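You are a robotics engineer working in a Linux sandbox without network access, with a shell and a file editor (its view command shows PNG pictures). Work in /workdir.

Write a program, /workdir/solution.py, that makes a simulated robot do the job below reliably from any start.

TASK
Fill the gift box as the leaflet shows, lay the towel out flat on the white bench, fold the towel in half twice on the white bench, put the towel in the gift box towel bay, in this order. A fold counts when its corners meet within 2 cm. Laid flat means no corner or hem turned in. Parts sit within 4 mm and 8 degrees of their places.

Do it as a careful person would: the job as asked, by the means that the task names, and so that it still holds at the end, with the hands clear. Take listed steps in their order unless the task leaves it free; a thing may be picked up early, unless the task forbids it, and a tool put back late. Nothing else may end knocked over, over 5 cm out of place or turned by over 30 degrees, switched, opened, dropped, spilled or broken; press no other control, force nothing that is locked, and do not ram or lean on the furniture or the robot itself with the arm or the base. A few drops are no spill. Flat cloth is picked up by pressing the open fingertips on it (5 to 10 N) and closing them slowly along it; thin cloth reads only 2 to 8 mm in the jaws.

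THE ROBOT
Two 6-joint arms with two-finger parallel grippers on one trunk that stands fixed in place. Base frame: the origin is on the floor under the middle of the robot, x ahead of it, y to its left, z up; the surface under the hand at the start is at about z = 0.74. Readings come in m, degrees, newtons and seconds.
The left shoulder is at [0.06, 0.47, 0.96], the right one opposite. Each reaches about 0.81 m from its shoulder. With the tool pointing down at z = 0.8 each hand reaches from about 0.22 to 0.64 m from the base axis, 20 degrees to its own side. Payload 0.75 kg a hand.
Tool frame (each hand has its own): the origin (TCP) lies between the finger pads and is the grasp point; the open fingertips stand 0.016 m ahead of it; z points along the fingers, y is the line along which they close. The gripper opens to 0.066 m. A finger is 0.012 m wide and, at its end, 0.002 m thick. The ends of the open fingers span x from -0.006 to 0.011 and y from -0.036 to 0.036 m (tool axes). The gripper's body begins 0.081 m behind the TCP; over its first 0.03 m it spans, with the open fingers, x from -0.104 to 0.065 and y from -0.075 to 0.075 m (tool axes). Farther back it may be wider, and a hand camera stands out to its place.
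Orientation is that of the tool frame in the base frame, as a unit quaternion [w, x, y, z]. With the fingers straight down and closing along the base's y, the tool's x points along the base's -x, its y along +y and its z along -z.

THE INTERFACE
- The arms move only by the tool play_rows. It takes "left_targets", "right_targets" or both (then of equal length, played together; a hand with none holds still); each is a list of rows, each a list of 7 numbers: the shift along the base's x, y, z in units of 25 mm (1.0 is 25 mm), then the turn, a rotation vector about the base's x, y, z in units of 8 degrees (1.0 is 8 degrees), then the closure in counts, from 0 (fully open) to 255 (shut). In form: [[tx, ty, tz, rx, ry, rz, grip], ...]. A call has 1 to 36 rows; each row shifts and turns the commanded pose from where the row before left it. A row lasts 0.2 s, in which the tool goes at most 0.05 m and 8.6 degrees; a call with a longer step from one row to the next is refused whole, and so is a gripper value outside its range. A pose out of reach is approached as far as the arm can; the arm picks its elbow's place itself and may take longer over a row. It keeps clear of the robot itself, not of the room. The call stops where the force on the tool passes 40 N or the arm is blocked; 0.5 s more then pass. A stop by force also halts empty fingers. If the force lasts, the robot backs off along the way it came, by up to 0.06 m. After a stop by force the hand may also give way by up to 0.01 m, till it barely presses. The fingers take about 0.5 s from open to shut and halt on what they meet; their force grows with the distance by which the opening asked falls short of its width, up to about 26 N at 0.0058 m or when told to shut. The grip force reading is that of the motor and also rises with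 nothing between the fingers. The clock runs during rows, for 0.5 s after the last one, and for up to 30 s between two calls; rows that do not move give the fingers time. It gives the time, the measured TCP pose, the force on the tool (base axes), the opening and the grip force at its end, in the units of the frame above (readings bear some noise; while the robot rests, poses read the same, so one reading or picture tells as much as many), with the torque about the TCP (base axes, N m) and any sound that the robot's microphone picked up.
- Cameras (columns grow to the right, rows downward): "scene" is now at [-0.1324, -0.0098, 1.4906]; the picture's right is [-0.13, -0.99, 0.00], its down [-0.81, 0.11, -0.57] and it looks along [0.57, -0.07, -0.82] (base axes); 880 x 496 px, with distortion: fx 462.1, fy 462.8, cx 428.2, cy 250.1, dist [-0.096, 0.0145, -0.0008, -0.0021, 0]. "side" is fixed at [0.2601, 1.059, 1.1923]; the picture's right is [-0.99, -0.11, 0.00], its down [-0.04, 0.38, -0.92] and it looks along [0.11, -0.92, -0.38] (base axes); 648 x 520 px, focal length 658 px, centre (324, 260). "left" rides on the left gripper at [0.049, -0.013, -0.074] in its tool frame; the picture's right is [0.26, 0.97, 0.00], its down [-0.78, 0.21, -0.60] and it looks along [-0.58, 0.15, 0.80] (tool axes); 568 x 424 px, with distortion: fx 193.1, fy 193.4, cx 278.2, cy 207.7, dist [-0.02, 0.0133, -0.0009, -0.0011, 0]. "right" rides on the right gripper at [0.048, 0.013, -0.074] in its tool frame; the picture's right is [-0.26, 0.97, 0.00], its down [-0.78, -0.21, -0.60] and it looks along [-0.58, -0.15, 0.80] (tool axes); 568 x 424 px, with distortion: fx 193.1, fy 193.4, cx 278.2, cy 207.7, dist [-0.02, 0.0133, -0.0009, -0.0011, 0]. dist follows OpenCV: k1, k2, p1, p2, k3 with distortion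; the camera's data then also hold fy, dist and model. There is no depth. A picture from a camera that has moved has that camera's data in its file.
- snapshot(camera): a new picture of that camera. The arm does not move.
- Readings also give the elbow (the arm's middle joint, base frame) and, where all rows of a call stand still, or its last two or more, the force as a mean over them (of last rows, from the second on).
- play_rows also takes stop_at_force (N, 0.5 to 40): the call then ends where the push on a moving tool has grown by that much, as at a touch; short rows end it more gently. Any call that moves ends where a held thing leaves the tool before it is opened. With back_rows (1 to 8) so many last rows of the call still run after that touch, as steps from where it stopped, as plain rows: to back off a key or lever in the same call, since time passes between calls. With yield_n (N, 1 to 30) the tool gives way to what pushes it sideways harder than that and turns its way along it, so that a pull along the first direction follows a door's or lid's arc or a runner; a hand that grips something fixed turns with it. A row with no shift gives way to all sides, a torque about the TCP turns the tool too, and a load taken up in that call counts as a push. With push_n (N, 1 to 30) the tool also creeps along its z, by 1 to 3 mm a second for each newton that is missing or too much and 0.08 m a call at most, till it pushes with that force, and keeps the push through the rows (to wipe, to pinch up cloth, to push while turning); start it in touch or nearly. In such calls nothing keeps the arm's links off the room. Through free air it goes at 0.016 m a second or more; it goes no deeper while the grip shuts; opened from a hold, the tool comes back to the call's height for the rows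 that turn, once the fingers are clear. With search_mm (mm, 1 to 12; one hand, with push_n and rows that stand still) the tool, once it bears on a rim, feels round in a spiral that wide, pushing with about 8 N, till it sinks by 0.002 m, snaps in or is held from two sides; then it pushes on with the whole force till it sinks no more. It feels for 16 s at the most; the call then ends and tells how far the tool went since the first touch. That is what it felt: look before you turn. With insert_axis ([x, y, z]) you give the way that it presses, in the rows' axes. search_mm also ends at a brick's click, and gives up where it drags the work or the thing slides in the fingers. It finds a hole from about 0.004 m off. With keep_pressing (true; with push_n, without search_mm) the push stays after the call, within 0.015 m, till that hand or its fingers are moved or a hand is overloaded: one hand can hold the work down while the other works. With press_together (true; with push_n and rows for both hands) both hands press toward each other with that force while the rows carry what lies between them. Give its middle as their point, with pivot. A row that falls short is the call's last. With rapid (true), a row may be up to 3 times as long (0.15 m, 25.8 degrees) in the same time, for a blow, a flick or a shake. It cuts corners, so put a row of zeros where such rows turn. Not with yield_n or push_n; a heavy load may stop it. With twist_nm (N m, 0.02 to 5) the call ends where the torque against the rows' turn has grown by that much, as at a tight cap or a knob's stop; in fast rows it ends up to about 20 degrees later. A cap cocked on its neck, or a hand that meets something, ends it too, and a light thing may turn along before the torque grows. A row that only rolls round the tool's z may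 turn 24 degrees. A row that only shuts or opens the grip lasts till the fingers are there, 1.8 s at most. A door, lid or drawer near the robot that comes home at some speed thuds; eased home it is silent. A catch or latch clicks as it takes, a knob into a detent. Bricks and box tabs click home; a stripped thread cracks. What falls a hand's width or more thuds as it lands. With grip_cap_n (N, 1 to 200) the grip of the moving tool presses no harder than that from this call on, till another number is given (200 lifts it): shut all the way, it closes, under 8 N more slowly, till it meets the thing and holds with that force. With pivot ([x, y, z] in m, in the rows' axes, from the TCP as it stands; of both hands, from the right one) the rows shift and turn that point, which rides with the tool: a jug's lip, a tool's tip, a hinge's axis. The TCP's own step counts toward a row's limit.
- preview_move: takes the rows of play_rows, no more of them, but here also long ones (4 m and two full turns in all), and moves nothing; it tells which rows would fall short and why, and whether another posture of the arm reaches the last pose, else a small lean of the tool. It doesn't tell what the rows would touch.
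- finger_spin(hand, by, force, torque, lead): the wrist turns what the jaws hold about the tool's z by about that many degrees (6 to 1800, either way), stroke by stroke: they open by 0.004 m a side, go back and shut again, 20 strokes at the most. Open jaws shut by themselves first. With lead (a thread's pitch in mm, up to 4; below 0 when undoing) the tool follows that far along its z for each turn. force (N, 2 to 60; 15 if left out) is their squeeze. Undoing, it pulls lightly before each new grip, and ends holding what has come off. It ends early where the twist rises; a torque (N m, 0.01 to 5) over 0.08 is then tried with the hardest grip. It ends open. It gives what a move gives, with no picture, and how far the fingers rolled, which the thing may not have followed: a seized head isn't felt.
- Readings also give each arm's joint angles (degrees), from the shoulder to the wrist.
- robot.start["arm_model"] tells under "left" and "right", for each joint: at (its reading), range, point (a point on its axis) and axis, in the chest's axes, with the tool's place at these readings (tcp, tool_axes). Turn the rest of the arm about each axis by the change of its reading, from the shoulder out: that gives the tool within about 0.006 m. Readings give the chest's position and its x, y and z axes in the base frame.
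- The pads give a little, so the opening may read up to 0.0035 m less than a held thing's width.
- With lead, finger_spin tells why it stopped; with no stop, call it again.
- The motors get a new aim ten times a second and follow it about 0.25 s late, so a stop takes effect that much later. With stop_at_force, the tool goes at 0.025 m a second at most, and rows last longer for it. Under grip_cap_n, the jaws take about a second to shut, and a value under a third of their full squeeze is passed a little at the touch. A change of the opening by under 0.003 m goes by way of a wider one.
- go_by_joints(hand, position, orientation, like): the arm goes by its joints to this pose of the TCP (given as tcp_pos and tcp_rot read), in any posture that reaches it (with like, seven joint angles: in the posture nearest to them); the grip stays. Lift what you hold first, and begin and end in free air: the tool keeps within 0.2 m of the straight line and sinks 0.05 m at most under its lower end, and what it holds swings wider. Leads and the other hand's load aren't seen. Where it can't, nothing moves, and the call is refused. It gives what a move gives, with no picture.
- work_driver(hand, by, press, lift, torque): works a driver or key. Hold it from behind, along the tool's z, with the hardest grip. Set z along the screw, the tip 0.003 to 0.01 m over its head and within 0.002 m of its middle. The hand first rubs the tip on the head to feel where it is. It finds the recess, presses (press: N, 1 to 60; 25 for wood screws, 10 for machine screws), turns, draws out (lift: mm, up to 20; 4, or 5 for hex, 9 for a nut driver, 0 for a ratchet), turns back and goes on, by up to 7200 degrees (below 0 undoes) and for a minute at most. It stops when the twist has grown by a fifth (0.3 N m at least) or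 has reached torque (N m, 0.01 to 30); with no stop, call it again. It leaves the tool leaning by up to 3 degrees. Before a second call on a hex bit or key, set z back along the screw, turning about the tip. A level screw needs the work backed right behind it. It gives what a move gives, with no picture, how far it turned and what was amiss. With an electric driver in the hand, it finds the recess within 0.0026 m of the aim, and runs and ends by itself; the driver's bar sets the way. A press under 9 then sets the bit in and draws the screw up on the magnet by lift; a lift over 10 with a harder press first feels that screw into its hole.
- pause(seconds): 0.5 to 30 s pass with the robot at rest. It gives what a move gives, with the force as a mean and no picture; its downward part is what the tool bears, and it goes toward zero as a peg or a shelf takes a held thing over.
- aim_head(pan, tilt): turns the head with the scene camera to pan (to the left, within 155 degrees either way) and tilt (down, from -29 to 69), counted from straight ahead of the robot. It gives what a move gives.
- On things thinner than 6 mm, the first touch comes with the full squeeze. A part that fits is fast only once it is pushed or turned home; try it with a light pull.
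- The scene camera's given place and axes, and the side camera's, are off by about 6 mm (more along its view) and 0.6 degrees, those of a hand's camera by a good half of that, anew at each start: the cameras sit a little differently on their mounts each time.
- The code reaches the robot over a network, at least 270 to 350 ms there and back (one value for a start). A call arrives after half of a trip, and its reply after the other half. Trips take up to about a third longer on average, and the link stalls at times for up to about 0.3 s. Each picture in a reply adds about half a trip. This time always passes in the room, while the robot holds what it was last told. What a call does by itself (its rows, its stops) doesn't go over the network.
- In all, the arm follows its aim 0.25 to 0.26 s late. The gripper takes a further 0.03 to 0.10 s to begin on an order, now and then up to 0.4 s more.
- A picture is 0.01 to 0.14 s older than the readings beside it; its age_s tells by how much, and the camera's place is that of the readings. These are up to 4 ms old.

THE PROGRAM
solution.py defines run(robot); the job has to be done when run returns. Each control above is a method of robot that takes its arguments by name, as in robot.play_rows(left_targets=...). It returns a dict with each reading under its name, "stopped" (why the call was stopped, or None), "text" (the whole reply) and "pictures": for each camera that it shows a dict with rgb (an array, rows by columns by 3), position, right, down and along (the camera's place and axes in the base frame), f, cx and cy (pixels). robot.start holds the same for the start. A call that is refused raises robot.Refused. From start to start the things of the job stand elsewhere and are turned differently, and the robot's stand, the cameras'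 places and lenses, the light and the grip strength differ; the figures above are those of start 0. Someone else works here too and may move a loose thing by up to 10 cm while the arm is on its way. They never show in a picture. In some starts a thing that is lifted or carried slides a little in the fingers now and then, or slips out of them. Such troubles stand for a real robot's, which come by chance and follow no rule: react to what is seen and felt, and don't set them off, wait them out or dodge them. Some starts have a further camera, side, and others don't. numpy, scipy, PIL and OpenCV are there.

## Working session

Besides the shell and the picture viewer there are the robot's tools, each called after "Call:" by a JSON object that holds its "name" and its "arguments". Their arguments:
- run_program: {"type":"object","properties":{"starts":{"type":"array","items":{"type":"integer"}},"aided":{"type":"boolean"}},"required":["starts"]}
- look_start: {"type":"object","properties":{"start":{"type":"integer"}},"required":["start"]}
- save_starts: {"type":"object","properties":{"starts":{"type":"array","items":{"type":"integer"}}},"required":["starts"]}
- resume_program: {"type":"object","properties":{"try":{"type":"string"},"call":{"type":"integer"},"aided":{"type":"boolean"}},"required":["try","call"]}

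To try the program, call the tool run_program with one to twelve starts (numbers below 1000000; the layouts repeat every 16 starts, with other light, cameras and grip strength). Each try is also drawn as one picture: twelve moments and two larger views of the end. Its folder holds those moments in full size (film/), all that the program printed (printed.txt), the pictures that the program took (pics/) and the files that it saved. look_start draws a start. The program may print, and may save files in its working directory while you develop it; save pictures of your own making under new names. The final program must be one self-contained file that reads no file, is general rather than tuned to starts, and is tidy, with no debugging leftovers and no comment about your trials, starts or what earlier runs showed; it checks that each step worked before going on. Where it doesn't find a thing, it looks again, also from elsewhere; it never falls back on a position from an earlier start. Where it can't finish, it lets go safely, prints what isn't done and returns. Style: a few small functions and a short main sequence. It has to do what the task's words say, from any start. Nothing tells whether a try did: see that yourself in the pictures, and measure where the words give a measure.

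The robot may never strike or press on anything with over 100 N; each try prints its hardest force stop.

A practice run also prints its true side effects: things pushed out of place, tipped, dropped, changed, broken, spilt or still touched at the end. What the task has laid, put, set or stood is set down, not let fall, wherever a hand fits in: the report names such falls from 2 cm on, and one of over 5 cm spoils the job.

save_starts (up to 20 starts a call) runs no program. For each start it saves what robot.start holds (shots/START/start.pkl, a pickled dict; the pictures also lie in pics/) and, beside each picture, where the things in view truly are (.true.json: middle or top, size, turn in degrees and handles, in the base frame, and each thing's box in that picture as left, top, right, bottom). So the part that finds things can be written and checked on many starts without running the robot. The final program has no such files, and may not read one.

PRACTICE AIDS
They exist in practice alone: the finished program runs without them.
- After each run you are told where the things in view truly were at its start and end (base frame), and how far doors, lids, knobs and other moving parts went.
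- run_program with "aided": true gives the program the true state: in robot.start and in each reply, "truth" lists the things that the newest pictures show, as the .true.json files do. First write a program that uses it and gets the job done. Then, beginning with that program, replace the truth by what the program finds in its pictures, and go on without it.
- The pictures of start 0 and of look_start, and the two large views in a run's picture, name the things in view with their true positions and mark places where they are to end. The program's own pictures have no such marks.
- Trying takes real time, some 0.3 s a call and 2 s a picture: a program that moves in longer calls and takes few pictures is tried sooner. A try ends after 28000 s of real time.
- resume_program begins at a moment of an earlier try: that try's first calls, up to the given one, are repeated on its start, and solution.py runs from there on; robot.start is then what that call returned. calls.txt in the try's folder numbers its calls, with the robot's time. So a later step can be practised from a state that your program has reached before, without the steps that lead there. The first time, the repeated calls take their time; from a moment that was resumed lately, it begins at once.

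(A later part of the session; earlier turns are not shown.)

View /workdir/v/a.png

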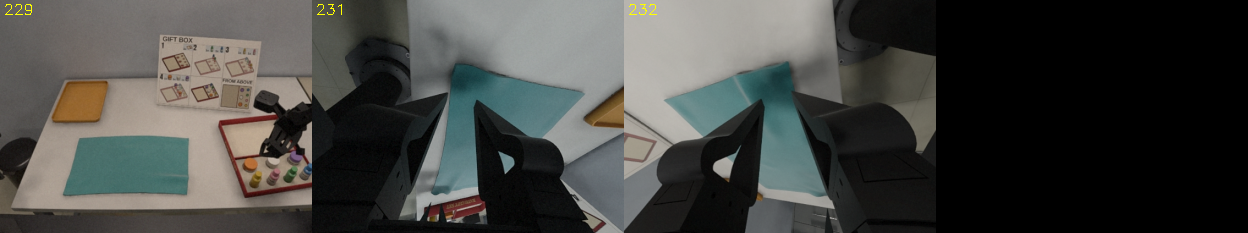

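```bash
cd /workdir && ls && ls src dev runs && wc -l src/* && cat build.py && cat dev/harness.py && cat dev/mk.sh
```

```text
build.py
dev
pics
runs
shots
solution.py
src
start0
v
dev:
_exp.py
base0.py
built.py
cloth0.py
e_f1.py
e_f2.py
e_f3.py
e_f4.py
e_f5.py
e_f6.py
e_f7.py
e_id.py
e_items.py
e_keep.py
e_t1.py
e_t10.py
e_t11.py
e_t12.py
e_t2.py
e_t3.py
e_t4.py
e_t5.py
e_t6.py
e_t7.py
e_t8.py
e_t9.py
fit_box.py
fit_err.py
fit_fingers.py
fit_play.py
handerr.pkl
harness.py
layouts.py
lg.py
lib.py
m.py
ma.sh
mk.sh
t1.py
t2.py
t3.py
t4.py
t5.py
t6.py
t_scene.py
util.py

runs:
002_start0
003_start0
003_start1
003_start10
003_start11
003_start2
003_start3
003_start4
003_start5
003_start6
003_start7
003_start8
003_start9
004_start0
004_start5
004_start6
005_start0
006_start0
007_start0
008_start0
009_start0
010_start0
011_start0
012_start0
013_start0
014_start0
015_start0
016_start0
017_start0
018_start0
019_start0
020_start0
021_start0
022_start0
023_start0
024_start0
025_start0
026_start0
027_start0
028_start0
029_start0
030_start0
031_start0
032_start0
033_start0
034_start0

src:
00_head.py
05_job.py
10_geometry.py
20_view.py
30_things.py
40_robot.py
45_bench.py
50_parts.py
60_cloth.py
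65_hang.py
75_fold.py
   11 src/00_head.py
   46 src/05_job.py
   89 src/10_geometry.py
  157 src/20_view.py
  250 src/30_things.py
  208 src/40_robot.py
  190 src/45_bench.py
  207 src/50_parts.py
  206 src/60_cloth.py
   87 src/65_hang.py
   94 src/75_fold.py
 1545 total
"""python3 build.py dev/exp.py [checkpoint.pkl]  |  python3 build.py final"""
import sys, glob, base64, zlib, pickle
src=''.join(open(f).read() for f in sorted(glob.glob('/workdir/src/*.py')))
if sys.argv[1]=='final':
    src=''.join(l for l in src.splitlines(True) if '# DEBUG' not in l).rstrip()+'\n'
else:
    st=base64.b64encode(zlib.compress(open(sys.argv[2],'rb').read())).decode() if len(sys.argv)>2 else ''
    if st: print('resume at call',pickle.load(open(sys.argv[2],'rb'))['n'])
    src+=f'STATE={st!r}\nQUIET=False\n'+open('/workdir/dev/harness.py').read()+open(sys.argv[1]).read()
compile(src,'solution.py','exec'); open('/workdir/solution.py','w').write(src)
import pickle as _pk, time as _tm, traceback as _tb
np.set_printoptions(precision=3, suppress=True, linewidth=170)
class Rec:
    """dev proxy: counts calls, logs replies"""
    def __init__(s, r, n=0):
        s.r, s.start, s.n, s.log, s.Refused, s.t0, s.last, s.truth = r, r.start, n, [], r.Refused, _tm.time(), r.start, {}
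        s.time = r.start.get('time_s', 0); s.note(r.start)
    def note(s, o):
        for t in o.get('truth') or []: s.truth[t['name']] = t
    def near(s, p):
        c = np.array(s.truth.get('towel', {}).get('own_corners', []))
        if not len(c) or p is None: return ''
        k = int(np.argmin(np.linalg.norm(c - p, axis=1))); return f'corner {k} off {((p - c[k]) * 1000).round()} (z {c[:, 2]})'
    def __getattr__(s, name):
        def f(**a):
            o = getattr(s.r, name)(**a); s.n += 1; s.note(o)
            if 'time_s' in o: s.last = o; s.time = o['time_s']
            if o.get('stopped'): print('   [call', s.n, 'stopped:', o['stopped'][:90], ']')
            s.log.append((s.n, name, a, {k: ({c: {x: y for x, y in p.items() if x != 'rgb'} for c, p in v.items()} if k == 'pictures' else v) for k, v in o.items()}))
            return o
        return f
_look = Robot.look
_views = []
def _look2(self, camera):
    v = _look(self, camera); c = self.controls
    cv2.imwrite(f'v{c.n:04d}_{camera}.png', v.rgb[:, :, ::-1])
    _views.append(dict(n=c.n, camera=camera, eye=v.eye, axes=v.axes, lens=v.lens, dist=v.dist, given=v.given, joints=v.joints, truth=dict(c.truth),
                       pose={h: (a.pose.origin, a.pose.axes, a.gap) for h, a in self.arms.items()}))
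    print(f'   [{c.n} {camera}]')
    return v
Robot.look = _look2
def checkpoint(robot, bench, name, extra=None):
    fr = lambda f: None if f is None else (f.origin, f.axes)
    st = dict(n=robot.controls.n, head=robot.head_error, arms={h: (a.offsets, a.mount, a.aim, a.closure) for h, a in robot.arms.items()},
              bench={k: (('F', fr(v)) if isinstance(v, Frame) else v) for k, v in vars(bench).items() if k not in ('parts', 'packed')},
              parts={k.name: fr(f) for k, f in bench.parts.items()}, packed=[k.name for k in bench.packed], extra=extra)
    _pk.dump(st, open(f'ck_{name}.pkl', 'wb')); print(f'== checkpoint {name} call {robot.controls.n} t={robot.controls.time} real={_tm.time()-robot.controls.t0:.0f}')
def restore(controls, st):
    robot, bench = Robot(Rec(controls, st['n'])), Bench(); K = {k.name: k for k in LEAFLET}
    robot.head_error = st['head']
    for h, v in st['arms'].items(): a = robot.arms[h]; a.offsets, a.mount, a.aim, a.closure = v; a.aim = None if a.aim is None or np.abs(a.aim).max() < 3 else a.aim
    for k, v in st['bench'].items(): setattr(bench, k, Frame(*v[1]) if isinstance(v, tuple) and v and isinstance(v[0], str) and v[0] == 'F' else v)
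    if isinstance(bench.tray, np.ndarray): bench.tray = None
    bench.parts = {K[n]: Frame(*f) for n, f in st['parts'].items()}; bench.packed = {K[n] for n in st['packed']}
    return robot, bench
def run(controls):
    if STATE:
        import base64, zlib
        st = _pk.loads(zlib.decompress(base64.b64decode(STATE))); robot, bench = restore(controls, st); extra = st['extra']
    else:
        robot, bench, extra = Robot(Rec(controls)), Bench(), None
    try: experiment(robot, bench, extra)
    except Exception: print('\n'.join(l for l in _tb.format_exc().splitlines() if '^^' not in l and '~~' not in l)[-600:])
    _pk.dump(robot.controls.log, open('log.pkl', 'wb')); _pk.dump(_views, open('views.pkl', 'wb'))
    print(f'end t={robot.controls.time} real={_tm.time()-robot.controls.t0:.0f}')
    if QUIET: print('\n' * 1 + ' ' * 3000)
#!/bin/bash
# mk.sh exp [ck]
cd /workdir; cat dev/cloth0.py dev/$1.py > dev/_exp.py; python3 build.py dev/_exp.py $2
```

```bash
cd /workdir && cat src/00_head.py src/05_job.py src/10_geometry.py src/20_view.py
```

```text
"""Fills the gift box, lays the towel flat, folds it twice and puts it in the box's towel bay."""
import functools
import itertools
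import math
from dataclasses import dataclass

import cv2
import numpy as np
from scipy.optimize import least_squares
from scipy.spatial.transform import Rotation

# ---------------------------------------------------------------- the things of the job

BENCH = 0.74
BOX_HALF, BOX_HEIGHT, BOX_WALL = (0.165, 0.133), 0.036, 0.0035
BOX_FLOOR, INSERT_TOP, DIVIDER = 0.005, 0.024, (0.0215, 0.026)
BAY_MIDDLE = np.array([-0.07, 0.0, BOX_FLOOR])
TRAY_HALF, TRAY_HEIGHT = (0.135, 0.105), 0.022
TOWEL_LENGTH, TOWEL_WIDTH, LAYER = 0.432, 0.25, 0.0028
BOX_COLOUR, TRAY_COLOUR, TOWEL_COLOUR = (1, 14, 0.38), (34, 7, 0.45), (186, 18, 0.22)


@dataclass(frozen=True)
class Kind:
    """A part: its colour, its sections (radius, from, to), the height it is held at and its pocket in the box."""
    name: str
    colour: tuple
    sections: tuple
    held_at: float
    pocket: tuple

    @property
    def radius(self):
        return self.sections[0][0]

    @property
    def height(self):
        return self.sections[-1][2]


BOTTLE = ((0.015, 0.0, 0.058), (0.0105, 0.066, 0.082))
LEAFLET = (  # in the leaflet's order; pockets in the box's axes, x from the towel bay toward the pockets
    Kind("body wash bottle", (131, 25, 0.22), BOTTLE, 0.052, (0.130, 0.031)),
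    Kind("shampoo bottle", (212, 12, 0.36), BOTTLE, 0.052, (0.130, 0.093)),
    Kind("bath oil bottle", (46, 7, 0.40), BOTTLE, 0.052, (0.130, -0.093)),
    Kind("lotion bottle", (341, 11, 0.20), BOTTLE, 0.052, (0.130, -0.031)),
    Kind("candle tin", (25, 5.5, 0.50), ((0.023, 0.0, 0.042),), 0.034, (0.062, -0.085)),
    Kind("hand cream jar", None, ((0.021, 0.0, 0.046),), 0.036, (0.062, 0.0)),
    Kind("bath salt jar", (261, 20, 0.25), ((0.021, 0.0, 0.052),), 0.042, (0.062, 0.085)),
)
POCKET_PLAY = 0.001


class Trouble(Exception):
    """A step could not be done."""


# ---------------------------------------------------------------- geometry of the arms

SIDE = {"left": 1.0, "right": -1.0}
UPPER_ARM, UPPER_ARM_BEND, FOREARM, WRIST_TO_TCP = 0.30594, 11.31, 0.3, 0.2
JOINT_RANGE = np.array([[-170, 170], [-95, 67.5], [14, 168], [-160, 160], [-98, 120], [-168, 168]])
FLANGE = np.array([[0, 0, 1.0], [0, 1, 0], [-1, 0, 0]])
UP = np.array([0, 0, 1.0])


def rot(axis, degrees):
    c, s = math.cos(math.radians(degrees)), math.sin(math.radians(degrees))
    if axis == "x":
        return np.array([[1, 0, 0], [0, c, -s], [0, s, c]])
    if axis == "y":
        return np.array([[c, 0, s], [0, 1, 0], [-s, 0, c]])
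    return np.array([[c, -s, 0], [s, c, 0], [0, 0, 1]])


def turned(rotvec_degrees):
    return cv2.Rodrigues(np.radians(np.asarray(rotvec_degrees, float)))[0]


def turn_between(a, b):
    """The rotation vector, in degrees and base axes, that takes orientation a to b."""
    return np.degrees(Rotation.from_matrix(b @ a.T).as_rotvec())


def unit(v):
    return v / np.maximum(np.linalg.norm(v, axis=-1, keepdims=True), 1e-12)


def length(v):
    return float(np.linalg.norm(v))


def bearing(v):
    return math.degrees(math.atan2(v[1], v[0]))


def wrap(degrees, period=360):
    return (degrees + period / 2) % period - period / 2


def at(xy, z):
    return np.array([xy[0], xy[1], z], float)


def tool(heading, lean=0.0, roll=0.0):
    """Fingers down, leaning toward `heading`; with no roll they close level and across it."""
    return rot("z", heading) @ rot("y", -lean) @ np.diag([-1.0, 1, -1]) @ rot("z", roll)


def shoulder(hand):
    return np.array([0.06, 0.47 * SIDE[hand], 0.96])


def forward(hand, q):
    """The tool's position and orientation at the six joint angles q."""
    mirror = -SIDE[hand]
    waist = rot("z", mirror * q[0])
    elbow = shoulder(hand) + UPPER_ARM * (waist @ rot("y", q[1] + UPPER_ARM_BEND))[:, 2]
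    forearm = waist @ rot("y", q[1] + q[2] - 90)
    flange = forearm @ rot("x", mirror * q[3]) @ rot("y", q[4]) @ rot("x", mirror * q[5])
    return elbow + FOREARM * forearm[:, 0] + WRIST_TO_TCP * flange[:, 0], flange @ FLANGE


def inverse(hand, position, orientation):
    """The joint angles for a tool pose; a pose too far away gives the stretched arm."""
    mirror = -SIDE[hand]
    wrist = position - WRIST_TO_TCP * orientation[:, 2] - shoulder(hand)
    span = min(length(wrist), UPPER_ARM + FOREARM - 1e-6)
    at_shoulder = math.acos((UPPER_ARM ** 2 + span ** 2 - FOREARM ** 2) / (2 * UPPER_ARM * span))
    at_elbow = math.acos((UPPER_ARM ** 2 + FOREARM ** 2 - span ** 2) / (2 * UPPER_ARM * FOREARM))
    lift = math.degrees(math.atan2(length(wrist[:2]), wrist[2]) - at_shoulder) - UPPER_ARM_BEND
    elbow = 180 - math.degrees(at_elbow) + UPPER_ARM_BEND
    w = (rot("z", bearing(wrist)) @ rot("y", lift + elbow - 90)).T @ orientation @ FLANGE.T
    twist, roll = bearing((-w[2, 0], w[1, 0])), bearing((w[0, 2], w[0, 1]))
    bend = math.degrees(math.acos(max(-1.0, min(1.0, w[0, 0]))))
    if abs(twist) > 120:
        twist, bend, roll = wrap(twist + 180), -bend, wrap(roll + 180)
    return np.array([mirror * bearing(wrist), lift, elbow, mirror * twist, bend, mirror * roll])


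def joint_margin(hand, position, orientation):
    """Degrees left to the nearest joint limit; below zero, the pose is out of reach."""
    q = inverse(hand, position, orientation)
    return min((q - JOINT_RANGE[:, 0]).min(), (JOINT_RANGE[:, 1] - q).min())


# ---------------------------------------------------------------- pictures

class View:
    """A picture with its camera; `axes` holds the picture's right, down and viewing direction as columns."""

    def __init__(self, picture):
        self.rgb = np.asarray(picture["rgb"])
        self.eye = np.array(picture["position"], float)
        self.axes = np.array([picture["right"], picture["down"], picture["along"]], float).T
        self.given = (self.eye, self.axes)
        self.lens = np.array([[picture["f"], 0, picture["cx"]],
                              [0, picture.get("fy", picture["f"]), picture["cy"]], [0, 0, 1.0]])
        self.dist = np.array(picture.get("dist", np.zeros(5)), float)

    def project(self, points):
        c = (np.asarray(points, float) - self.eye) @ self.axes
        depth = np.maximum(c[..., 2], 1e-3)
        x, y = c[..., 0] / depth, c[..., 1] / depth
        k1, k2, p1, p2, _ = self.dist
        r2 = np.minimum(x * x + y * y, 4.0)
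        gain = 1 + k1 * r2 + k2 * r2 * r2
        u = x * gain + 2 * p1 * x * y + p2 * (r2 + 2 * x * x)
        v = y * gain + p1 * (r2 + 2 * y * y) + 2 * p2 * x * y
        return np.stack([self.lens[0, 0] * u + self.lens[0, 2], self.lens[1, 1] * v + self.lens[1, 2]], -1)

    def rays(self, pixels):
        flat = cv2.undistortPoints(np.asarray(pixels, float).reshape(-1, 1, 2), self.lens, self.dist)[:, 0]
        return unit(np.c_[flat, np.ones(len(flat))] @ self.axes.T).reshape(np.shape(pixels)[:-1] + (3,))

    def on_level(self, pixels, z):
        rays = self.rays(pixels)
        return self.eye + rays * ((z - self.eye[2]) / np.minimum(rays[..., 2:], -1e-3))

    def sample(self, image, pixels, outside=0.0):
        """The image's values at these pixels, interpolated."""
        flat = np.clip(np.asarray(pixels, np.float32).reshape(-1, 2), -9, 9999)
        grid = np.pad(flat, ((0, -len(flat) % 1024), (0, 0))).reshape(-1, 1024, 2)
        values = cv2.remap(image.astype(np.float32, copy=False), grid, None, cv2.INTER_LINEAR,
                           borderValue=(outside,) * 4)
        return values.reshape((-1,) + image.shape[2:])[:len(flat)].reshape(np.shape(pixels)[:-1] + image.shape[2:])

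    def covered_by(self, *bodies):
        """The mask of what the convex hulls of these point sets hide."""
        mask = np.zeros(self.rgb.shape[:2], np.uint8)
        for points in bodies:
            ahead = points[(points - self.eye) @ self.axes[:, 2] > 0.01]
            if len(ahead) > 2:
                hull = cv2.convexHull(np.clip(self.project(ahead), -3000, 3000).round().astype(np.int32))
                cv2.fillConvexPoly(mask, hull, 1)
        return mask > 0

    def colours(self):
        """The smoothed picture, balanced so that the lit bench is 1 in each channel."""
        smooth = cv2.GaussianBlur(self.rgb.astype(np.float32), (0, 0), 0.7)
        pixels = smooth[::3, ::3].reshape(-1, 3)
        plain = pixels[pixels.min(1) > 0.68 * pixels.max(1)]
        level = plain.min(1)
        white = np.median(plain[level >= np.percentile(level, 80)], axis=0) if len(plain) else smooth.max((0, 1))
        return smooth / np.maximum(white, 1).astype(np.float32)

    def hsv(self):
        return cv2.cvtColor(cv2.GaussianBlur(self.colours, (0, 0), 0.6), cv2.COLOR_RGB2HSV)

    def likeness(self, colour):
        """From 0 to 1, how much each pixel has the colour (hue, hue tolerance, least saturation)."""
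        hue, tolerance, saturation = colour
        h, s, v = np.moveaxis(self.hsv, -1, 0)
        return (np.clip(2 - 2 * np.abs(wrap(h - hue)) / (1.33 * tolerance), 0, 1)
                * np.clip(2.5 * s / saturation - 2, 0, 1) * np.clip((s * v - 0.04) / 0.03, 0, 1))

    def robot_mask(self):
        """The robot's own black parts."""
        dark = (self.hsv[..., 2] < 0.36) & (self.hsv[..., 1] * self.hsv[..., 2] < 0.06)
        return grown(opened(dark, 3), 2)


def disc(radius):
    return cv2.getStructuringElement(cv2.MORPH_ELLIPSE, (2 * radius + 1,) * 2)


def grown(mask, radius):
    return cv2.dilate(mask.astype(np.uint8), disc(radius)) > 0


def opened(mask, radius):
    return cv2.morphologyEx(mask.astype(np.uint8), cv2.MORPH_OPEN, disc(radius)) > 0


def closed(mask, radius):
    return cv2.morphologyEx(mask.astype(np.uint8), cv2.MORPH_CLOSE, disc(radius)) > 0


def blobs(mask, least=1):
    """The mask's connected parts, the largest first."""
    count, labels, stats, _ = cv2.connectedComponentsWithStats(mask.astype(np.uint8))
    order = sorted(range(1, count), key=lambda k: -stats[k, cv2.CC_STAT_AREA])
    return [labels == k for k in order[:12] if stats[k, cv2.CC_STAT_AREA] >= least]


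def pixels_of(mask):
    return np.argwhere(mask)[:, ::-1].astype(float)


def image_normals(view, points, tangents, outward):
    """Where outline points fall in the picture, and the outline's outward normals there."""
    pixels = view.project(points)
    normals = unit((view.project(points + 1e-4 * tangents) - pixels)[..., ::-1] * [-1, 1])
    sign = np.sign(((view.project(points + 1e-4 * outward) - pixels) * normals).sum(-1, keepdims=True))
    return pixels, normals * sign


def find_edges(view, image, outline, reach, hidden, least):
    """Looks across a model outline for edges: in a grey image brighter outside, in a colour image of any kind.

    Returns the edge pixels, their normals and which of them are trustworthy."""
    pixels, normals = image_normals(view, *outline)
    steps = np.arange(-reach - 1.5, reach + 1.6, 0.5)
    profile = view.sample(image, pixels[:, None] + steps[:, None] * normals[:, None], np.nan)
    rise = profile[:, 4:] - profile[:, :-4]
    rise = np.nan_to_num(np.linalg.norm(rise, axis=2) if rise.ndim == 3 else rise)
    steps, rows = steps[2:-2], np.arange(len(pixels))
    peak = 1 + np.argmax((rise * np.exp(-0.5 * (steps / reach) ** 2))[:, 1:-1], 1)
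    before, best, after = rise[rows, peak - 1], rise[rows, peak], rise[rows, peak + 1]
    shift = np.clip(0.5 * (before - after) / np.minimum(before - 2 * best + after, -1e-6), -1, 1)
    edges = pixels + (steps[peak] + 0.5 * shift)[:, None] * normals
    good = (best > least) & np.isfinite(profile.reshape(len(pixels), -1)).all(1)
    return edges, normals, good & (view.sample(hidden, edges, 1.0) + view.sample(hidden, pixels, 1.0) == 0)


def fit_outline(view, image, outline_at, spread, reaches, hidden, least):
    """Fits the parameters of outline_at(x, x0) to the edges; `spread` is their prior about zero.

    The outline is laid out at x0 and carried along to x. Returns x, the share of the visible outline
    that lies on an edge, and the edges found (index, pixel, normal)."""
    x, spread = np.zeros(len(spread)), np.asarray(spread, float)
    for reach in reaches:
        start = x.copy()
        edges, normals, good = find_edges(view, image, outline_at(x, start), reach, hidden, least)

        def misses(y):
            return ((view.project(outline_at(y, start)[0][good]) - edges[good]) * normals[good]).sum(1)

        for _ in range(3):
            miss = misses(x)
            slopes = np.stack([(misses(x + step) - miss) / 0.01 for step in 0.01 * np.diag(spread)], 1)
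            weight = 1 / (1 + (4 * miss / reach) ** 2)
            x = x - spread * np.linalg.solve((slopes.T * weight) @ slopes + np.eye(len(x)),
                                             slopes.T @ (weight * miss) + x / spread)
    on_edge = np.flatnonzero(good)[np.abs(misses(x)) < 1.0]
    points = outline_at(x, start)[0]
    visible = np.count_nonzero(view.sample(hidden, view.project(points), 1.0) == 0)
    return x, len(on_edge) / max(visible, 12), (points[on_edge], edges[on_edge], normals[on_edge])
```

```bash
cd /workdir && cat src/30_things.py src/40_robot.py
```

```text
# ---------------------------------------------------------------- finding the box and the parts

@dataclass
class Frame:
    """Where a rigid thing is: the middle of its underside, and its axes as columns."""
    origin: np.ndarray
    axes: np.ndarray

    def place(self, points):
        return self.origin + np.asarray(points, float) @ self.axes.T

    def local(self, points):
        return (points - self.origin) @ self.axes

    def moved(self, x):
        """Shifted by x[:3] and turned by x[3:] degrees, both in its own axes."""
        return Frame(self.place(x[:3]), self.axes @ turned(x[3:]))

    @property
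    def heading(self):
        return bearing(self.axes[:, 0])


def level_frame(xy, heading=0.0, z=BENCH):
    return Frame(at(xy, z), rot("z", heading))


def ring(count, start=0.0, end=2 * math.pi):
    angles = start + (end - start) * (np.arange(count) + 0.5) / count
    return np.stack([np.cos(angles), np.sin(angles), 0 * angles], 1)


def box_outline(eye):
    """The box's edges between dark and light as seen from `eye`: points, tangents, ways to the light side."""
    points, outward = [], []
    for kind in LEAFLET:
        points.append(at(kind.pocket, INSERT_TOP) + (kind.radius + POCKET_PLAY) * ring(24))
        outward.append(ring(24))
    a, b = BOX_HALF[0] - BOX_WALL, BOX_HALF[1] - BOX_WALL
    for x0, x1, y, floor, light in ((-BOX_HALF[0], *BOX_HALF, 0.0, 1), (-a, DIVIDER[0], b, BOX_FLOOR, -1),
                                    (DIVIDER[1], a, b, INSERT_TOP, -1)):
        corners = np.array([(x0, -y), (x1, -y), (x1, y), (x0, y), (x0, -y)])
        for p, q in zip(corners, corners[1:]):
            normal = light * np.cross(unit(at(q - p, 0)), UP)
            z = floor if (eye[:2] - p) @ normal[:2] > 0 else BOX_HEIGHT
            points.append(at(p, z) + np.linspace(0.08, 0.92, 16)[:, None] * at(q - p, 0))
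            outward.append(np.tile(normal, (16, 1)))
    outward = np.vstack(outward)
    return np.vstack(points), np.cross(outward, UP), outward


def part_outline(kind, eye):
    """A part's silhouette and the rims of its sections as seen from `eye`, in its own axes."""
    facing, pieces = math.atan2(eye[1], eye[0]), []
    for number, (radius, low, high) in enumerate(kind.sections):
        half = math.acos(min(radius / max(length(eye[:2]), 1e-6), 1.0))
        for side in ring(2, facing - 2 * half, facing + 2 * half):
            heights = np.linspace(low + 0.003, high - 0.002, round((high - low) / 0.006))
            pieces += [(radius * side + z * UP, UP, side) for z in heights]
        if number == 0:
            near = ring(14, facing - half, facing + half)
            pieces += [(radius * n + low * UP, np.cross(n, UP), n - UP) for n in near]
        arc = math.pi if number == len(kind.sections) - 1 else 1.8
        rim = ring(round(radius * 500 * arc), facing - arc, facing + arc)
        pieces += [(radius * n + high * UP, np.cross(n, UP), n) for n in rim]
    return tuple(np.array(column) for column in zip(*pieces))


def part_hull(kind, frame, margin=0.0):
    return frame.place(np.vstack([(radius + margin) * ring(12) + z * UP
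                                  for radius, low, high in kind.sections for z in (low, high + margin)]))


def block_hull(frame, half, height, margin=0.0):
    x, y = half[0] + margin, half[1] + margin
    return frame.place(list(itertools.product((-x, x), (-y, y), (0, height + margin))))


def fit_frame(view, image, guess, outline, spread, reaches, hidden, least):
    """Refines a frame by its outline(eye); returns it, the share of the outline found, and the edges."""
    @functools.lru_cache(1)
    def laid_out(x0):
        return outline(guess.moved(np.array(x0)).local(view.eye))

    def outline_at(x, x0):
        frame, (points, tangents, outward) = guess.moved(x), laid_out(tuple(x0))
        return frame.place(points), tangents @ frame.axes.T, outward @ frame.axes.T

    x, share, (points, pixels, normals) = fit_outline(view, image, outline_at, spread, reaches, hidden, least)
    frame = guess.moved(x)
    return frame, share, (frame.local(points), pixels, normals)


def fit_box(view, guess, spread, reaches, hidden=False):
    return fit_frame(view, view.colours[..., 1], guess, box_outline, spread, reaches, view.robot_mask | hidden, 0.1)


def part_image(view, kind):
    """The picture in which a part's edges are sought: its colours, and how like the part's they are."""
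    shades = np.sqrt(np.maximum(view.colours, 0))
    return shades if kind.colour is None else np.dstack([shades, 0.12 * view.likeness(kind.colour)])


def fit_part(view, kind, guess, spread, hidden=False, reaches=(4, 3, 2, 2)):
    return fit_frame(view, part_image(view, kind), guess, functools.partial(part_outline, kind), spread, reaches,
                     hidden | np.zeros(view.rgb.shape[:2], bool), 0.02)


def part_scores(view, kind, frames, hidden=False):
    """How well a part's outline and colour show at each of these frames, from 0 to 1."""
    points, tangents, outward = part_outline(kind, frames[len(frames) // 2].local(view.eye))
    origins, axes = np.array([f.origin for f in frames]), np.array([f.axes.T for f in frames])
    pixels, normals = image_normals(view, origins[:, None] + points @ axes, tangents @ axes, outward @ axes)
    shades = np.sqrt(np.maximum(view.colours, 0))
    across = np.stack([view.sample(shades, pixels + k * normals) for k in (-3, -1, 1, 3)])
    step = np.linalg.norm(across[2] - across[1], axis=-1)
    ramp = np.linalg.norm(across[3] - across[0], axis=-1)
    score = np.clip(np.minimum(step, 1.7 * step - 0.45 * ramp) / 0.05, 0, 1)
    if kind.colour is None:
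        score *= view.sample(view.hsv[..., 1] < 0.16, pixels - 3 * normals)
    else:
        like = view.likeness(kind.colour)
        inside, outside = view.sample(like, pixels - 2 * normals), view.sample(like, pixels + 2 * normals)
        score = 0.4 * score + 0.6 * inside * (1 - 0.6 * outside)
    seen = view.sample(hidden | np.zeros(view.rgb.shape[:2], bool), pixels, 1.0) == 0
    return (score * seen).sum(1) / np.maximum(seen.sum(1), 0.6 * len(points))


def search_part(view, kind, guess, reach, step, hidden=False):
    """The best of the places around `guess`, shifted level, and its score."""
    shifts = np.arange(-reach, reach + step / 2, step)
    frames = [Frame(guess.origin + [x, y, 0], guess.axes) for x in shifts for y in shifts]
    scores = part_scores(view, kind, frames, hidden)
    return frames[int(np.argmax(scores))], float(scores.max())


class Plan:
    """A grid on the bench as seen from above: rows run along x, columns along y."""
    CELL, CORNER, SHAPE = 0.0025, np.array([0.12, -0.78]), (330, 624)

    @classmethod
    def cells(cls, xy):
        """As picture coordinates: column, row."""
        return ((np.asarray(xy)[..., :2] - cls.CORNER) / cls.CELL)[..., ::-1]

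    @classmethod
    def places(cls, cells):
        return cls.CORNER + np.asarray(cells, float)[..., ::-1] * cls.CELL

    @classmethod
    def grid(cls):
        return cls.places(np.stack(np.meshgrid(np.arange(cls.SHAPE[1]), np.arange(cls.SHAPE[0])), -1))

    @classmethod
    def of(cls, view, image, z=BENCH):
        """The image as it would lie on the level z."""
        return view.sample(image, view.project(np.dstack([cls.grid(), np.full(cls.SHAPE, z)])))

    @classmethod
    def area(cls, points):
        """The mask of these points' convex hull."""
        mask = np.zeros(cls.SHAPE, np.uint8)
        cv2.fillConvexPoly(mask, cv2.convexHull(cls.cells(points).round().astype(np.int32)), 1)
        return mask > 0


def find_box(view, hidden=False):
    """The box anywhere on the bench, or None."""
    red = Plan.of(view, view.likeness(BOX_COLOUR), BENCH + 0.8 * BOX_HEIGHT)
    red = cv2.resize(red, None, fx=0.5, fy=0.5, interpolation=cv2.INTER_AREA)
    offsets = (np.stack(np.meshgrid(np.arange(-48, 49), np.arange(-48, 49), indexing="ij"), -1)) * 2 * Plan.CELL
    found = []
    for heading in range(0, 360, 5):
        x, y = np.moveaxis(offsets @ rot("z", heading)[:2, :2], -1, 0)
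        depth = np.minimum(BOX_HALF[0] - np.abs(x), BOX_HALF[1] - np.abs(y))
        walls = (np.abs(depth) < 0.008) | ((depth > 0) & (np.abs(x - np.mean(DIVIDER)) < 0.008))
        match = cv2.filter2D(red, -1, np.where(walls, 1.0, -0.15 * (depth > 0)).astype(np.float32),
                             borderType=cv2.BORDER_CONSTANT)
        _, score, _, cell = cv2.minMaxLoc(match)
        found.append((score, heading, Plan.places(2 * np.array(cell) + 0.5)))
    fits = [fit_box(view, level_frame(xy, heading), (0.01, 0.01, 0.004, 0.4, 0.4, 4), (6, 4, 3, 2), hidden)
            for _, heading, xy in sorted(found, key=lambda f: -f[0])[:3]]
    best = max(fits, key=lambda fit: fit[1])
    return best if best[1] > 0.55 else None


def bench_mask(view):
    """The part of the plan that is the white bench, with whatever stands on it."""
    hsv = Plan.of(view, view.hsv)
    pale = opened((hsv[..., 2] > 0.62) & (hsv[..., 1] < 0.11), 2)
    middle = Plan.area(np.array([(0.3, -0.15), (0.3, 0.2), (0.6, 0.2), (0.6, -0.15)]))
    return Plan.area(Plan.places(pixels_of(max(blobs(pale), key=lambda part: (part & middle).sum()))))


def bright_discs(view, radius, z):
    """For each place of the plan, how much a pale disc on the level z stands out there on all sides."""
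    grey = cv2.GaussianBlur(Plan.of(view, view.colours.min(2), z), (0, 0), 0.8)
    total = np.zeros(Plan.SHAPE, np.float32)
    for way in ring(20)[:, :2] / Plan.CELL:
        inside, outside = (np.roll(grey, np.round(r * way).astype(int), (0, 1)) for r in (radius - 0.005, radius + 0.005))
        total += np.clip((inside - outside) / 0.05, -1, 1) * (inside > 0.6) / 20
    return total


def part_candidates(view, kind, allowed):
    """Places of the plan where a part may be: patches of its colour, or for a white one, its bright lid."""
    if kind.colour is None:
        evidence = bright_discs(view, kind.radius, BENCH + kind.height) * allowed
    else:
        evidence = cv2.GaussianBlur(Plan.of(view, view.likeness(kind.colour), BENCH + kind.height / 2) * allowed,
                                    (0, 0), 5)
    for _ in range(5):
        _, peak, _, cell = cv2.minMaxLoc(evidence)
        if peak < 0.1:
            return
        cv2.circle(evidence, cell, 16, 0, -1)
        yield Plan.places(cell)


def find_standing(view, kind, allowed, hidden=False):
    """An upright part anywhere in the allowed part of the plan: its frame and score."""
    found = [search_part(view, kind, level_frame(xy), 0.021 if kind.colour else 0.006, 0.003, hidden)
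             for xy in part_candidates(view, kind, allowed)]
    if not found:
        return None, 0.0
    return search_part(view, kind, max(found, key=lambda f: f[1])[0], 0.003, 0.001, hidden)


def fit_rectangle(evidence, half):
    """The level frame of the rectangle of this size that holds the most evidence in the plan, and its mean there."""
    coarse = cv2.resize(evidence.astype(np.float32), None, fx=0.5, fy=0.5, interpolation=cv2.INTER_AREA)
    span = np.arange(-round(length(half) / Plan.CELL / 2) - 3, round(length(half) / Plan.CELL / 2) + 4)
    offsets, found = np.stack(np.meshgrid(span, span, indexing="ij"), -1) * 2 * Plan.CELL, []
    for heading in range(-90, 90, 2):
        depth = (half - np.abs(offsets @ rot("z", heading)[:2, :2])).min(2)
        shape = np.clip(0.5 + depth / 0.02, 0, 1).astype(np.float32)
        _, score, _, cell = cv2.minMaxLoc(cv2.filter2D(coarse, -1, shape / shape.sum(), borderType=cv2.BORDER_CONSTANT))
        found.append((score, heading, Plan.places(2 * np.array(cell) + 0.5)))
    score, heading, xy = max(found, key=lambda f: f[0])
    return level_frame(xy, heading), score


def find_tray(view):
    """The towel's tray, or None."""
    orange = view.likeness(TRAY_COLOUR)
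    unknown = view.robot_mask | grown(view.likeness(TOWEL_COLOUR) > 0.3, 2)
    frame, score = fit_rectangle(Plan.of(view, (2 * orange - 1) * ~unknown, BENCH + TRAY_HEIGHT / 2), TRAY_HALF)
    return frame if score > 0.15 else None


# ---------------------------------------------------------------- moving the robot

FULL_GAP, FINGERTIP, PAD_MIDDLE = 0.066, 0.016, 0.003
GRIPPER_BODY = np.array([*itertools.product((-0.04, 0.04), (-0.075, 0.075), [-0.081]), (0.066, 0, -0.07), (-0.104, 0, -0.081)])
PARKED = {"left": Frame(np.array([0.25, 0.62, 1.02]), tool(30)), "right": Frame(np.array([0.24, -0.66, 1.02]), tool(-30))}


class Arm:
    """One arm: its last readings, and the errors of its joints' zeros and of its camera's mount."""

    def __init__(self, hand, reply):
        self.hand, self.closure = hand, 0
        self.offsets, self.mount, self.aim = np.zeros(6), np.zeros(6), None
        self.read(reply)

    def read(self, reply):
        w, x, y, z = reply[self.hand + "_tcp_rot"]
        self.reading = Frame(np.array(reply[self.hand + "_tcp_pos"]), Rotation.from_quat([x, y, z, w]).as_matrix())
        self.joints = np.delete(reply[self.hand + "_joint angles"], 2)
        self.gap, self.force = reply[self.hand + "_finger_gap"], np.array(reply[self.hand + "_force"])

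    def corrected(self, read, joints, mount=np.zeros(6)):
        """Where a frame that rides on the gripper truly is."""
        (p, r), (true_p, true_r) = forward(self.hand, joints), forward(self.hand, joints + self.offsets)
        return Frame(true_p + true_r @ (r.T @ (read.origin - p) + mount[:3]), true_r @ turned(mount[3:]) @ r.T @ read.axes)

    @property
    def pose(self):
        return self.corrected(self.reading, self.joints)

    def solve(self, pose):
        return inverse(self.hand, pose.origin, pose.axes)

    def reaches(self, pose, margin=0.0):
        """Whether the joints allow this pose, and the gripper's body keeps off the robot's own platform."""
        x, _, z = pose.place(GRIPPER_BODY).T
        if np.any((x < np.where(z < 0.835, 0.18, 0.148) + 0.002 * margin) & (z < 0.9)):
            return False
        return joint_margin(self.hand, pose.origin, pose.axes) > margin

    def azimuth(self, position):
        return bearing(position[:2] - shoulder(self.hand)[:2])

    def between(self, a, b, share):
        """A pose on the straight way from a to b; a wide turn goes the way that the wrist allows."""
        if length(turn_between(a.axes, b.axes)) > 100:
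            middle = Frame((a.origin + b.origin) / 2, forward(self.hand, (self.solve(a) + self.solve(b)) / 2)[1])
            a, b, share = (a, middle, 2 * share) if share < 0.5 else (middle, b, 2 * share - 1)
        return Frame(a.origin + share * (b.origin - a.origin), turned(share * turn_between(a.axes, b.axes)) @ a.axes)

    def softness(self, q):
        """Degrees by which each joint sags under the arm's weight, and by which friction lets it trail."""
        position, axes = forward(self.hand, q)
        reach = length((position - 0.15 * axes[:, 2] - shoulder(self.hand))[:2])
        return (np.array([0, 3.1 * reach - 0.33, 0.5, 0, 0.15, 0]),
                np.array([0.27, 0.27 + 1.1 * reach, 0.4, 0.1, 0.12, 0.25]))

    def aims(self, poses):
        """The joint aims from here through these poses, each led by the sag and the friction to be overcome."""
        rest = self.solve(self.pose) - self.offsets
        sag, band = self.softness(rest)
        lead = 0 * band if self.aim is None else np.clip(self.aim + sag - rest, -band - 0.3, band + 0.3)
        aims = [rest + lead - sag]
        for pose in poses:
            q = self.solve(pose) - self.offsets
            sag, band = self.softness(q)
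            moves = np.abs(q - rest) > 0.05
            lead, rest = np.where(moves, band * np.sign(q - rest), lead), np.where(moves, q, rest)
            aims.append(q + lead - sag)
        return aims

    def rows(self, aims, closures):
        steps = [forward(self.hand, q) for q in aims]
        return [[*((q - p) / 0.025).tolist(), *(turn_between(r, s) / 8).tolist(), int(closure)]
                for (p, r), (q, s), closure in zip(steps, steps[1:], closures)]


def shifted(pose, shift):
    return Frame(pose.origin + shift, pose.axes)


def at_height(pose, z):
    return Frame(at(pose.origin, z), pose.axes)


def closure_for(gap):
    return round(255 * (1 - min(max(gap / FULL_GAP, 0), 1)))


class Robot:
    """The robot in true coordinates."""

    def __init__(self, controls):
        self.controls = controls
        self.arms = {hand: Arm(hand, controls.start) for hand in SIDE}
        self.left, self.right = self.arms["left"], self.arms["right"]
        self.head_error = np.zeros(6)

    def call(self, control, **arguments):
        reply = getattr(self.controls, control)(**arguments)
        for arm in self.arms.values():
            arm.read(reply)
        return reply["stopped"]

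    def move(self, ways, speed=0.17, turn_rate=32.0, settle=0, gap=None, may_stop=False, **options):
        """Takes each arm through its list of poses, all in step. With `gap`, the fingers go there on the way."""
        ways = {arm: [arm.pose] + list(way) for arm, way in ways.items()}
        spans = np.max([[max(length(b.origin - a.origin) / speed, length(turn_between(a.axes, b.axes)) / turn_rate, 1e-3)
                         for a, b in zip(way, way[1:])] for way in ways.values()], axis=0)
        steps = np.minimum(np.arange(1, math.ceil(spans.sum() / 0.2) + 2), 2)
        clock = np.cumsum(np.minimum(steps, steps[::-1]), dtype=float)
        marks = np.interp(clock / clock[-1] * spans.sum(), np.r_[0, np.cumsum(spans)], np.arange(len(spans) + 1))
        marks = np.r_[marks, [marks[-1]] * settle]
        plans = {}
        for arm, way in ways.items():
            legs = np.minimum(marks.astype(int), len(spans) - 1)
            poses = [arm.between(way[leg], way[leg + 1], mark - leg) for leg, mark in zip(legs, marks)]
            if not all(arm.reaches(pose, -2.4) for pose in poses[len(poses) // 4:]):
                raise Trouble(f"a pose is out of the {arm.hand} arm's reach")
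            goal = arm.closure if gap is None else closure_for(gap)
            plans[arm] = arm.aims(poses), np.linspace(arm.closure, goal, len(poses) + 1)[1:].round()
        stopped = self.play(plans, **options)
        if stopped and not may_stop:
            raise Trouble(f"the move was stopped ({stopped})")
        return stopped

    def swing(self, goals, **options):
        """Takes the arms to these poses with every joint turning evenly."""
        ends = {arm: (arm.solve(arm.pose), arm.solve(goal)) for arm, goal in goals.items()}
        self.move({arm: [Frame(*forward(arm.hand, q)) for q in np.linspace(*ends[arm], 13)[1:]] for arm in goals},
                  **options)

    def play(self, plans, **options):
        rows = {arm: arm.rows(*plan) for arm, plan in plans.items()}
        count = len(next(iter(rows.values())))
        for first in range(0, count, 36):
            stopped = self.call("play_rows", **{arm.hand + "_targets": r[first:first + 36] for arm, r in rows.items()},
                                **options)
            last = min(first + 36, count)
            for arm, (aims, closures) in plans.items():
                arm.closure, arm.aim = closures[last - 1], arm.solve(arm.reading) if stopped else aims[last]
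            if stopped:
                return stopped
        return None

    def grip(self, arms, gap, rows=1, **options):
        """Takes the fingers of these arms to a gap, over so many rows."""
        goal, targets = closure_for(gap), {}
        for arm in arms:
            closures = np.linspace(arm.closure, goal, rows + 1)[1:].round()
            targets[arm.hand + "_targets"] = [[0, 0, 0, 0, 0, 0, int(c)] for c in (*closures, goal)]
            arm.closure = goal
        return self.call("play_rows", **targets, **options)

    def settle_at(self, goals, tolerance=0.001, tries=4, **options):
        """Brings the arms to these poses as nearly as their friction allows."""
        for _ in range(tries):
            ways = {arm: [goal] for arm, goal in goals.items() if length(goal.origin - arm.pose.origin) > tolerance}
            if not ways:
                return
            self.move(ways, speed=0.06, **options)

    def travel(self, arm, goal, level, **options):
        """Up to the level, across, and down to the goal."""
        here = arm.pose
        way = [at_height(pose, max(level, pose.origin[2])) for pose in (here, goal)]
        self.move({arm: way + [goal]}, **options)

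    def park(self, *arms):
        """Takes the arms up and out of the scene camera's view."""
        ways = {arm: [self.lifted(arm), PARKED[arm.hand]] for arm in arms or self.arms.values()
                if length(arm.pose.origin - PARKED[arm.hand].origin) > 0.03}
        if ways:
            self.move(ways, speed=0.2)

    @staticmethod
    def lifted(arm):
        return at_height(arm.pose, max(arm.pose.origin[2], BENCH + 0.14))

    def look(self, camera):
        view = View(self.controls.snapshot(camera=camera)["pictures"][camera])
        view.camera, view.joints = camera, self.arms[camera].joints if camera in self.arms else None
        return self.aligned(view)

    def aligned(self, view):
        """Gives the view its camera's true place, as far as that is known."""
        if view.camera in self.arms:
            arm = self.arms[view.camera]
            camera = arm.corrected(Frame(*view.given), view.joints, arm.mount)
        else:
            camera = Frame(*view.given).moved(self.head_error)
        view.eye, view.axes = camera.origin, camera.axes
        return view


def gripper_points(hand, gap):
    """Points on the gripper's underside and flanks, in tool axes."""
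    points = []
    for back in (0, 0.008, 0.018, 0.03, 0.042, 0.055, 0.07, 0.085):
        for x in (-0.003 - 0.15 * back, 0.003, 0.008 + 0.2 * back):
            for y in np.linspace(gap / 2, gap / 2 + min(0.002 + 0.43 * back, 0.035), 3):
                points += [(x, y, FINGERTIP - back), (x, -y, FINGERTIP - back)]
    points += itertools.product(np.linspace(-0.04, 0.04, 5), np.linspace(-0.075, 0.075, 9), [-0.081])
    points += itertools.product((-0.104, -0.08, -0.06), (-0.025, 0, 0.025), [-0.081])
    points += itertools.product((0.038, 0.052, 0.066), -0.013 * SIDE[hand] + np.array([-0.015, 0, 0.015]), (-0.07, -0.09))
    return np.array(points)
```

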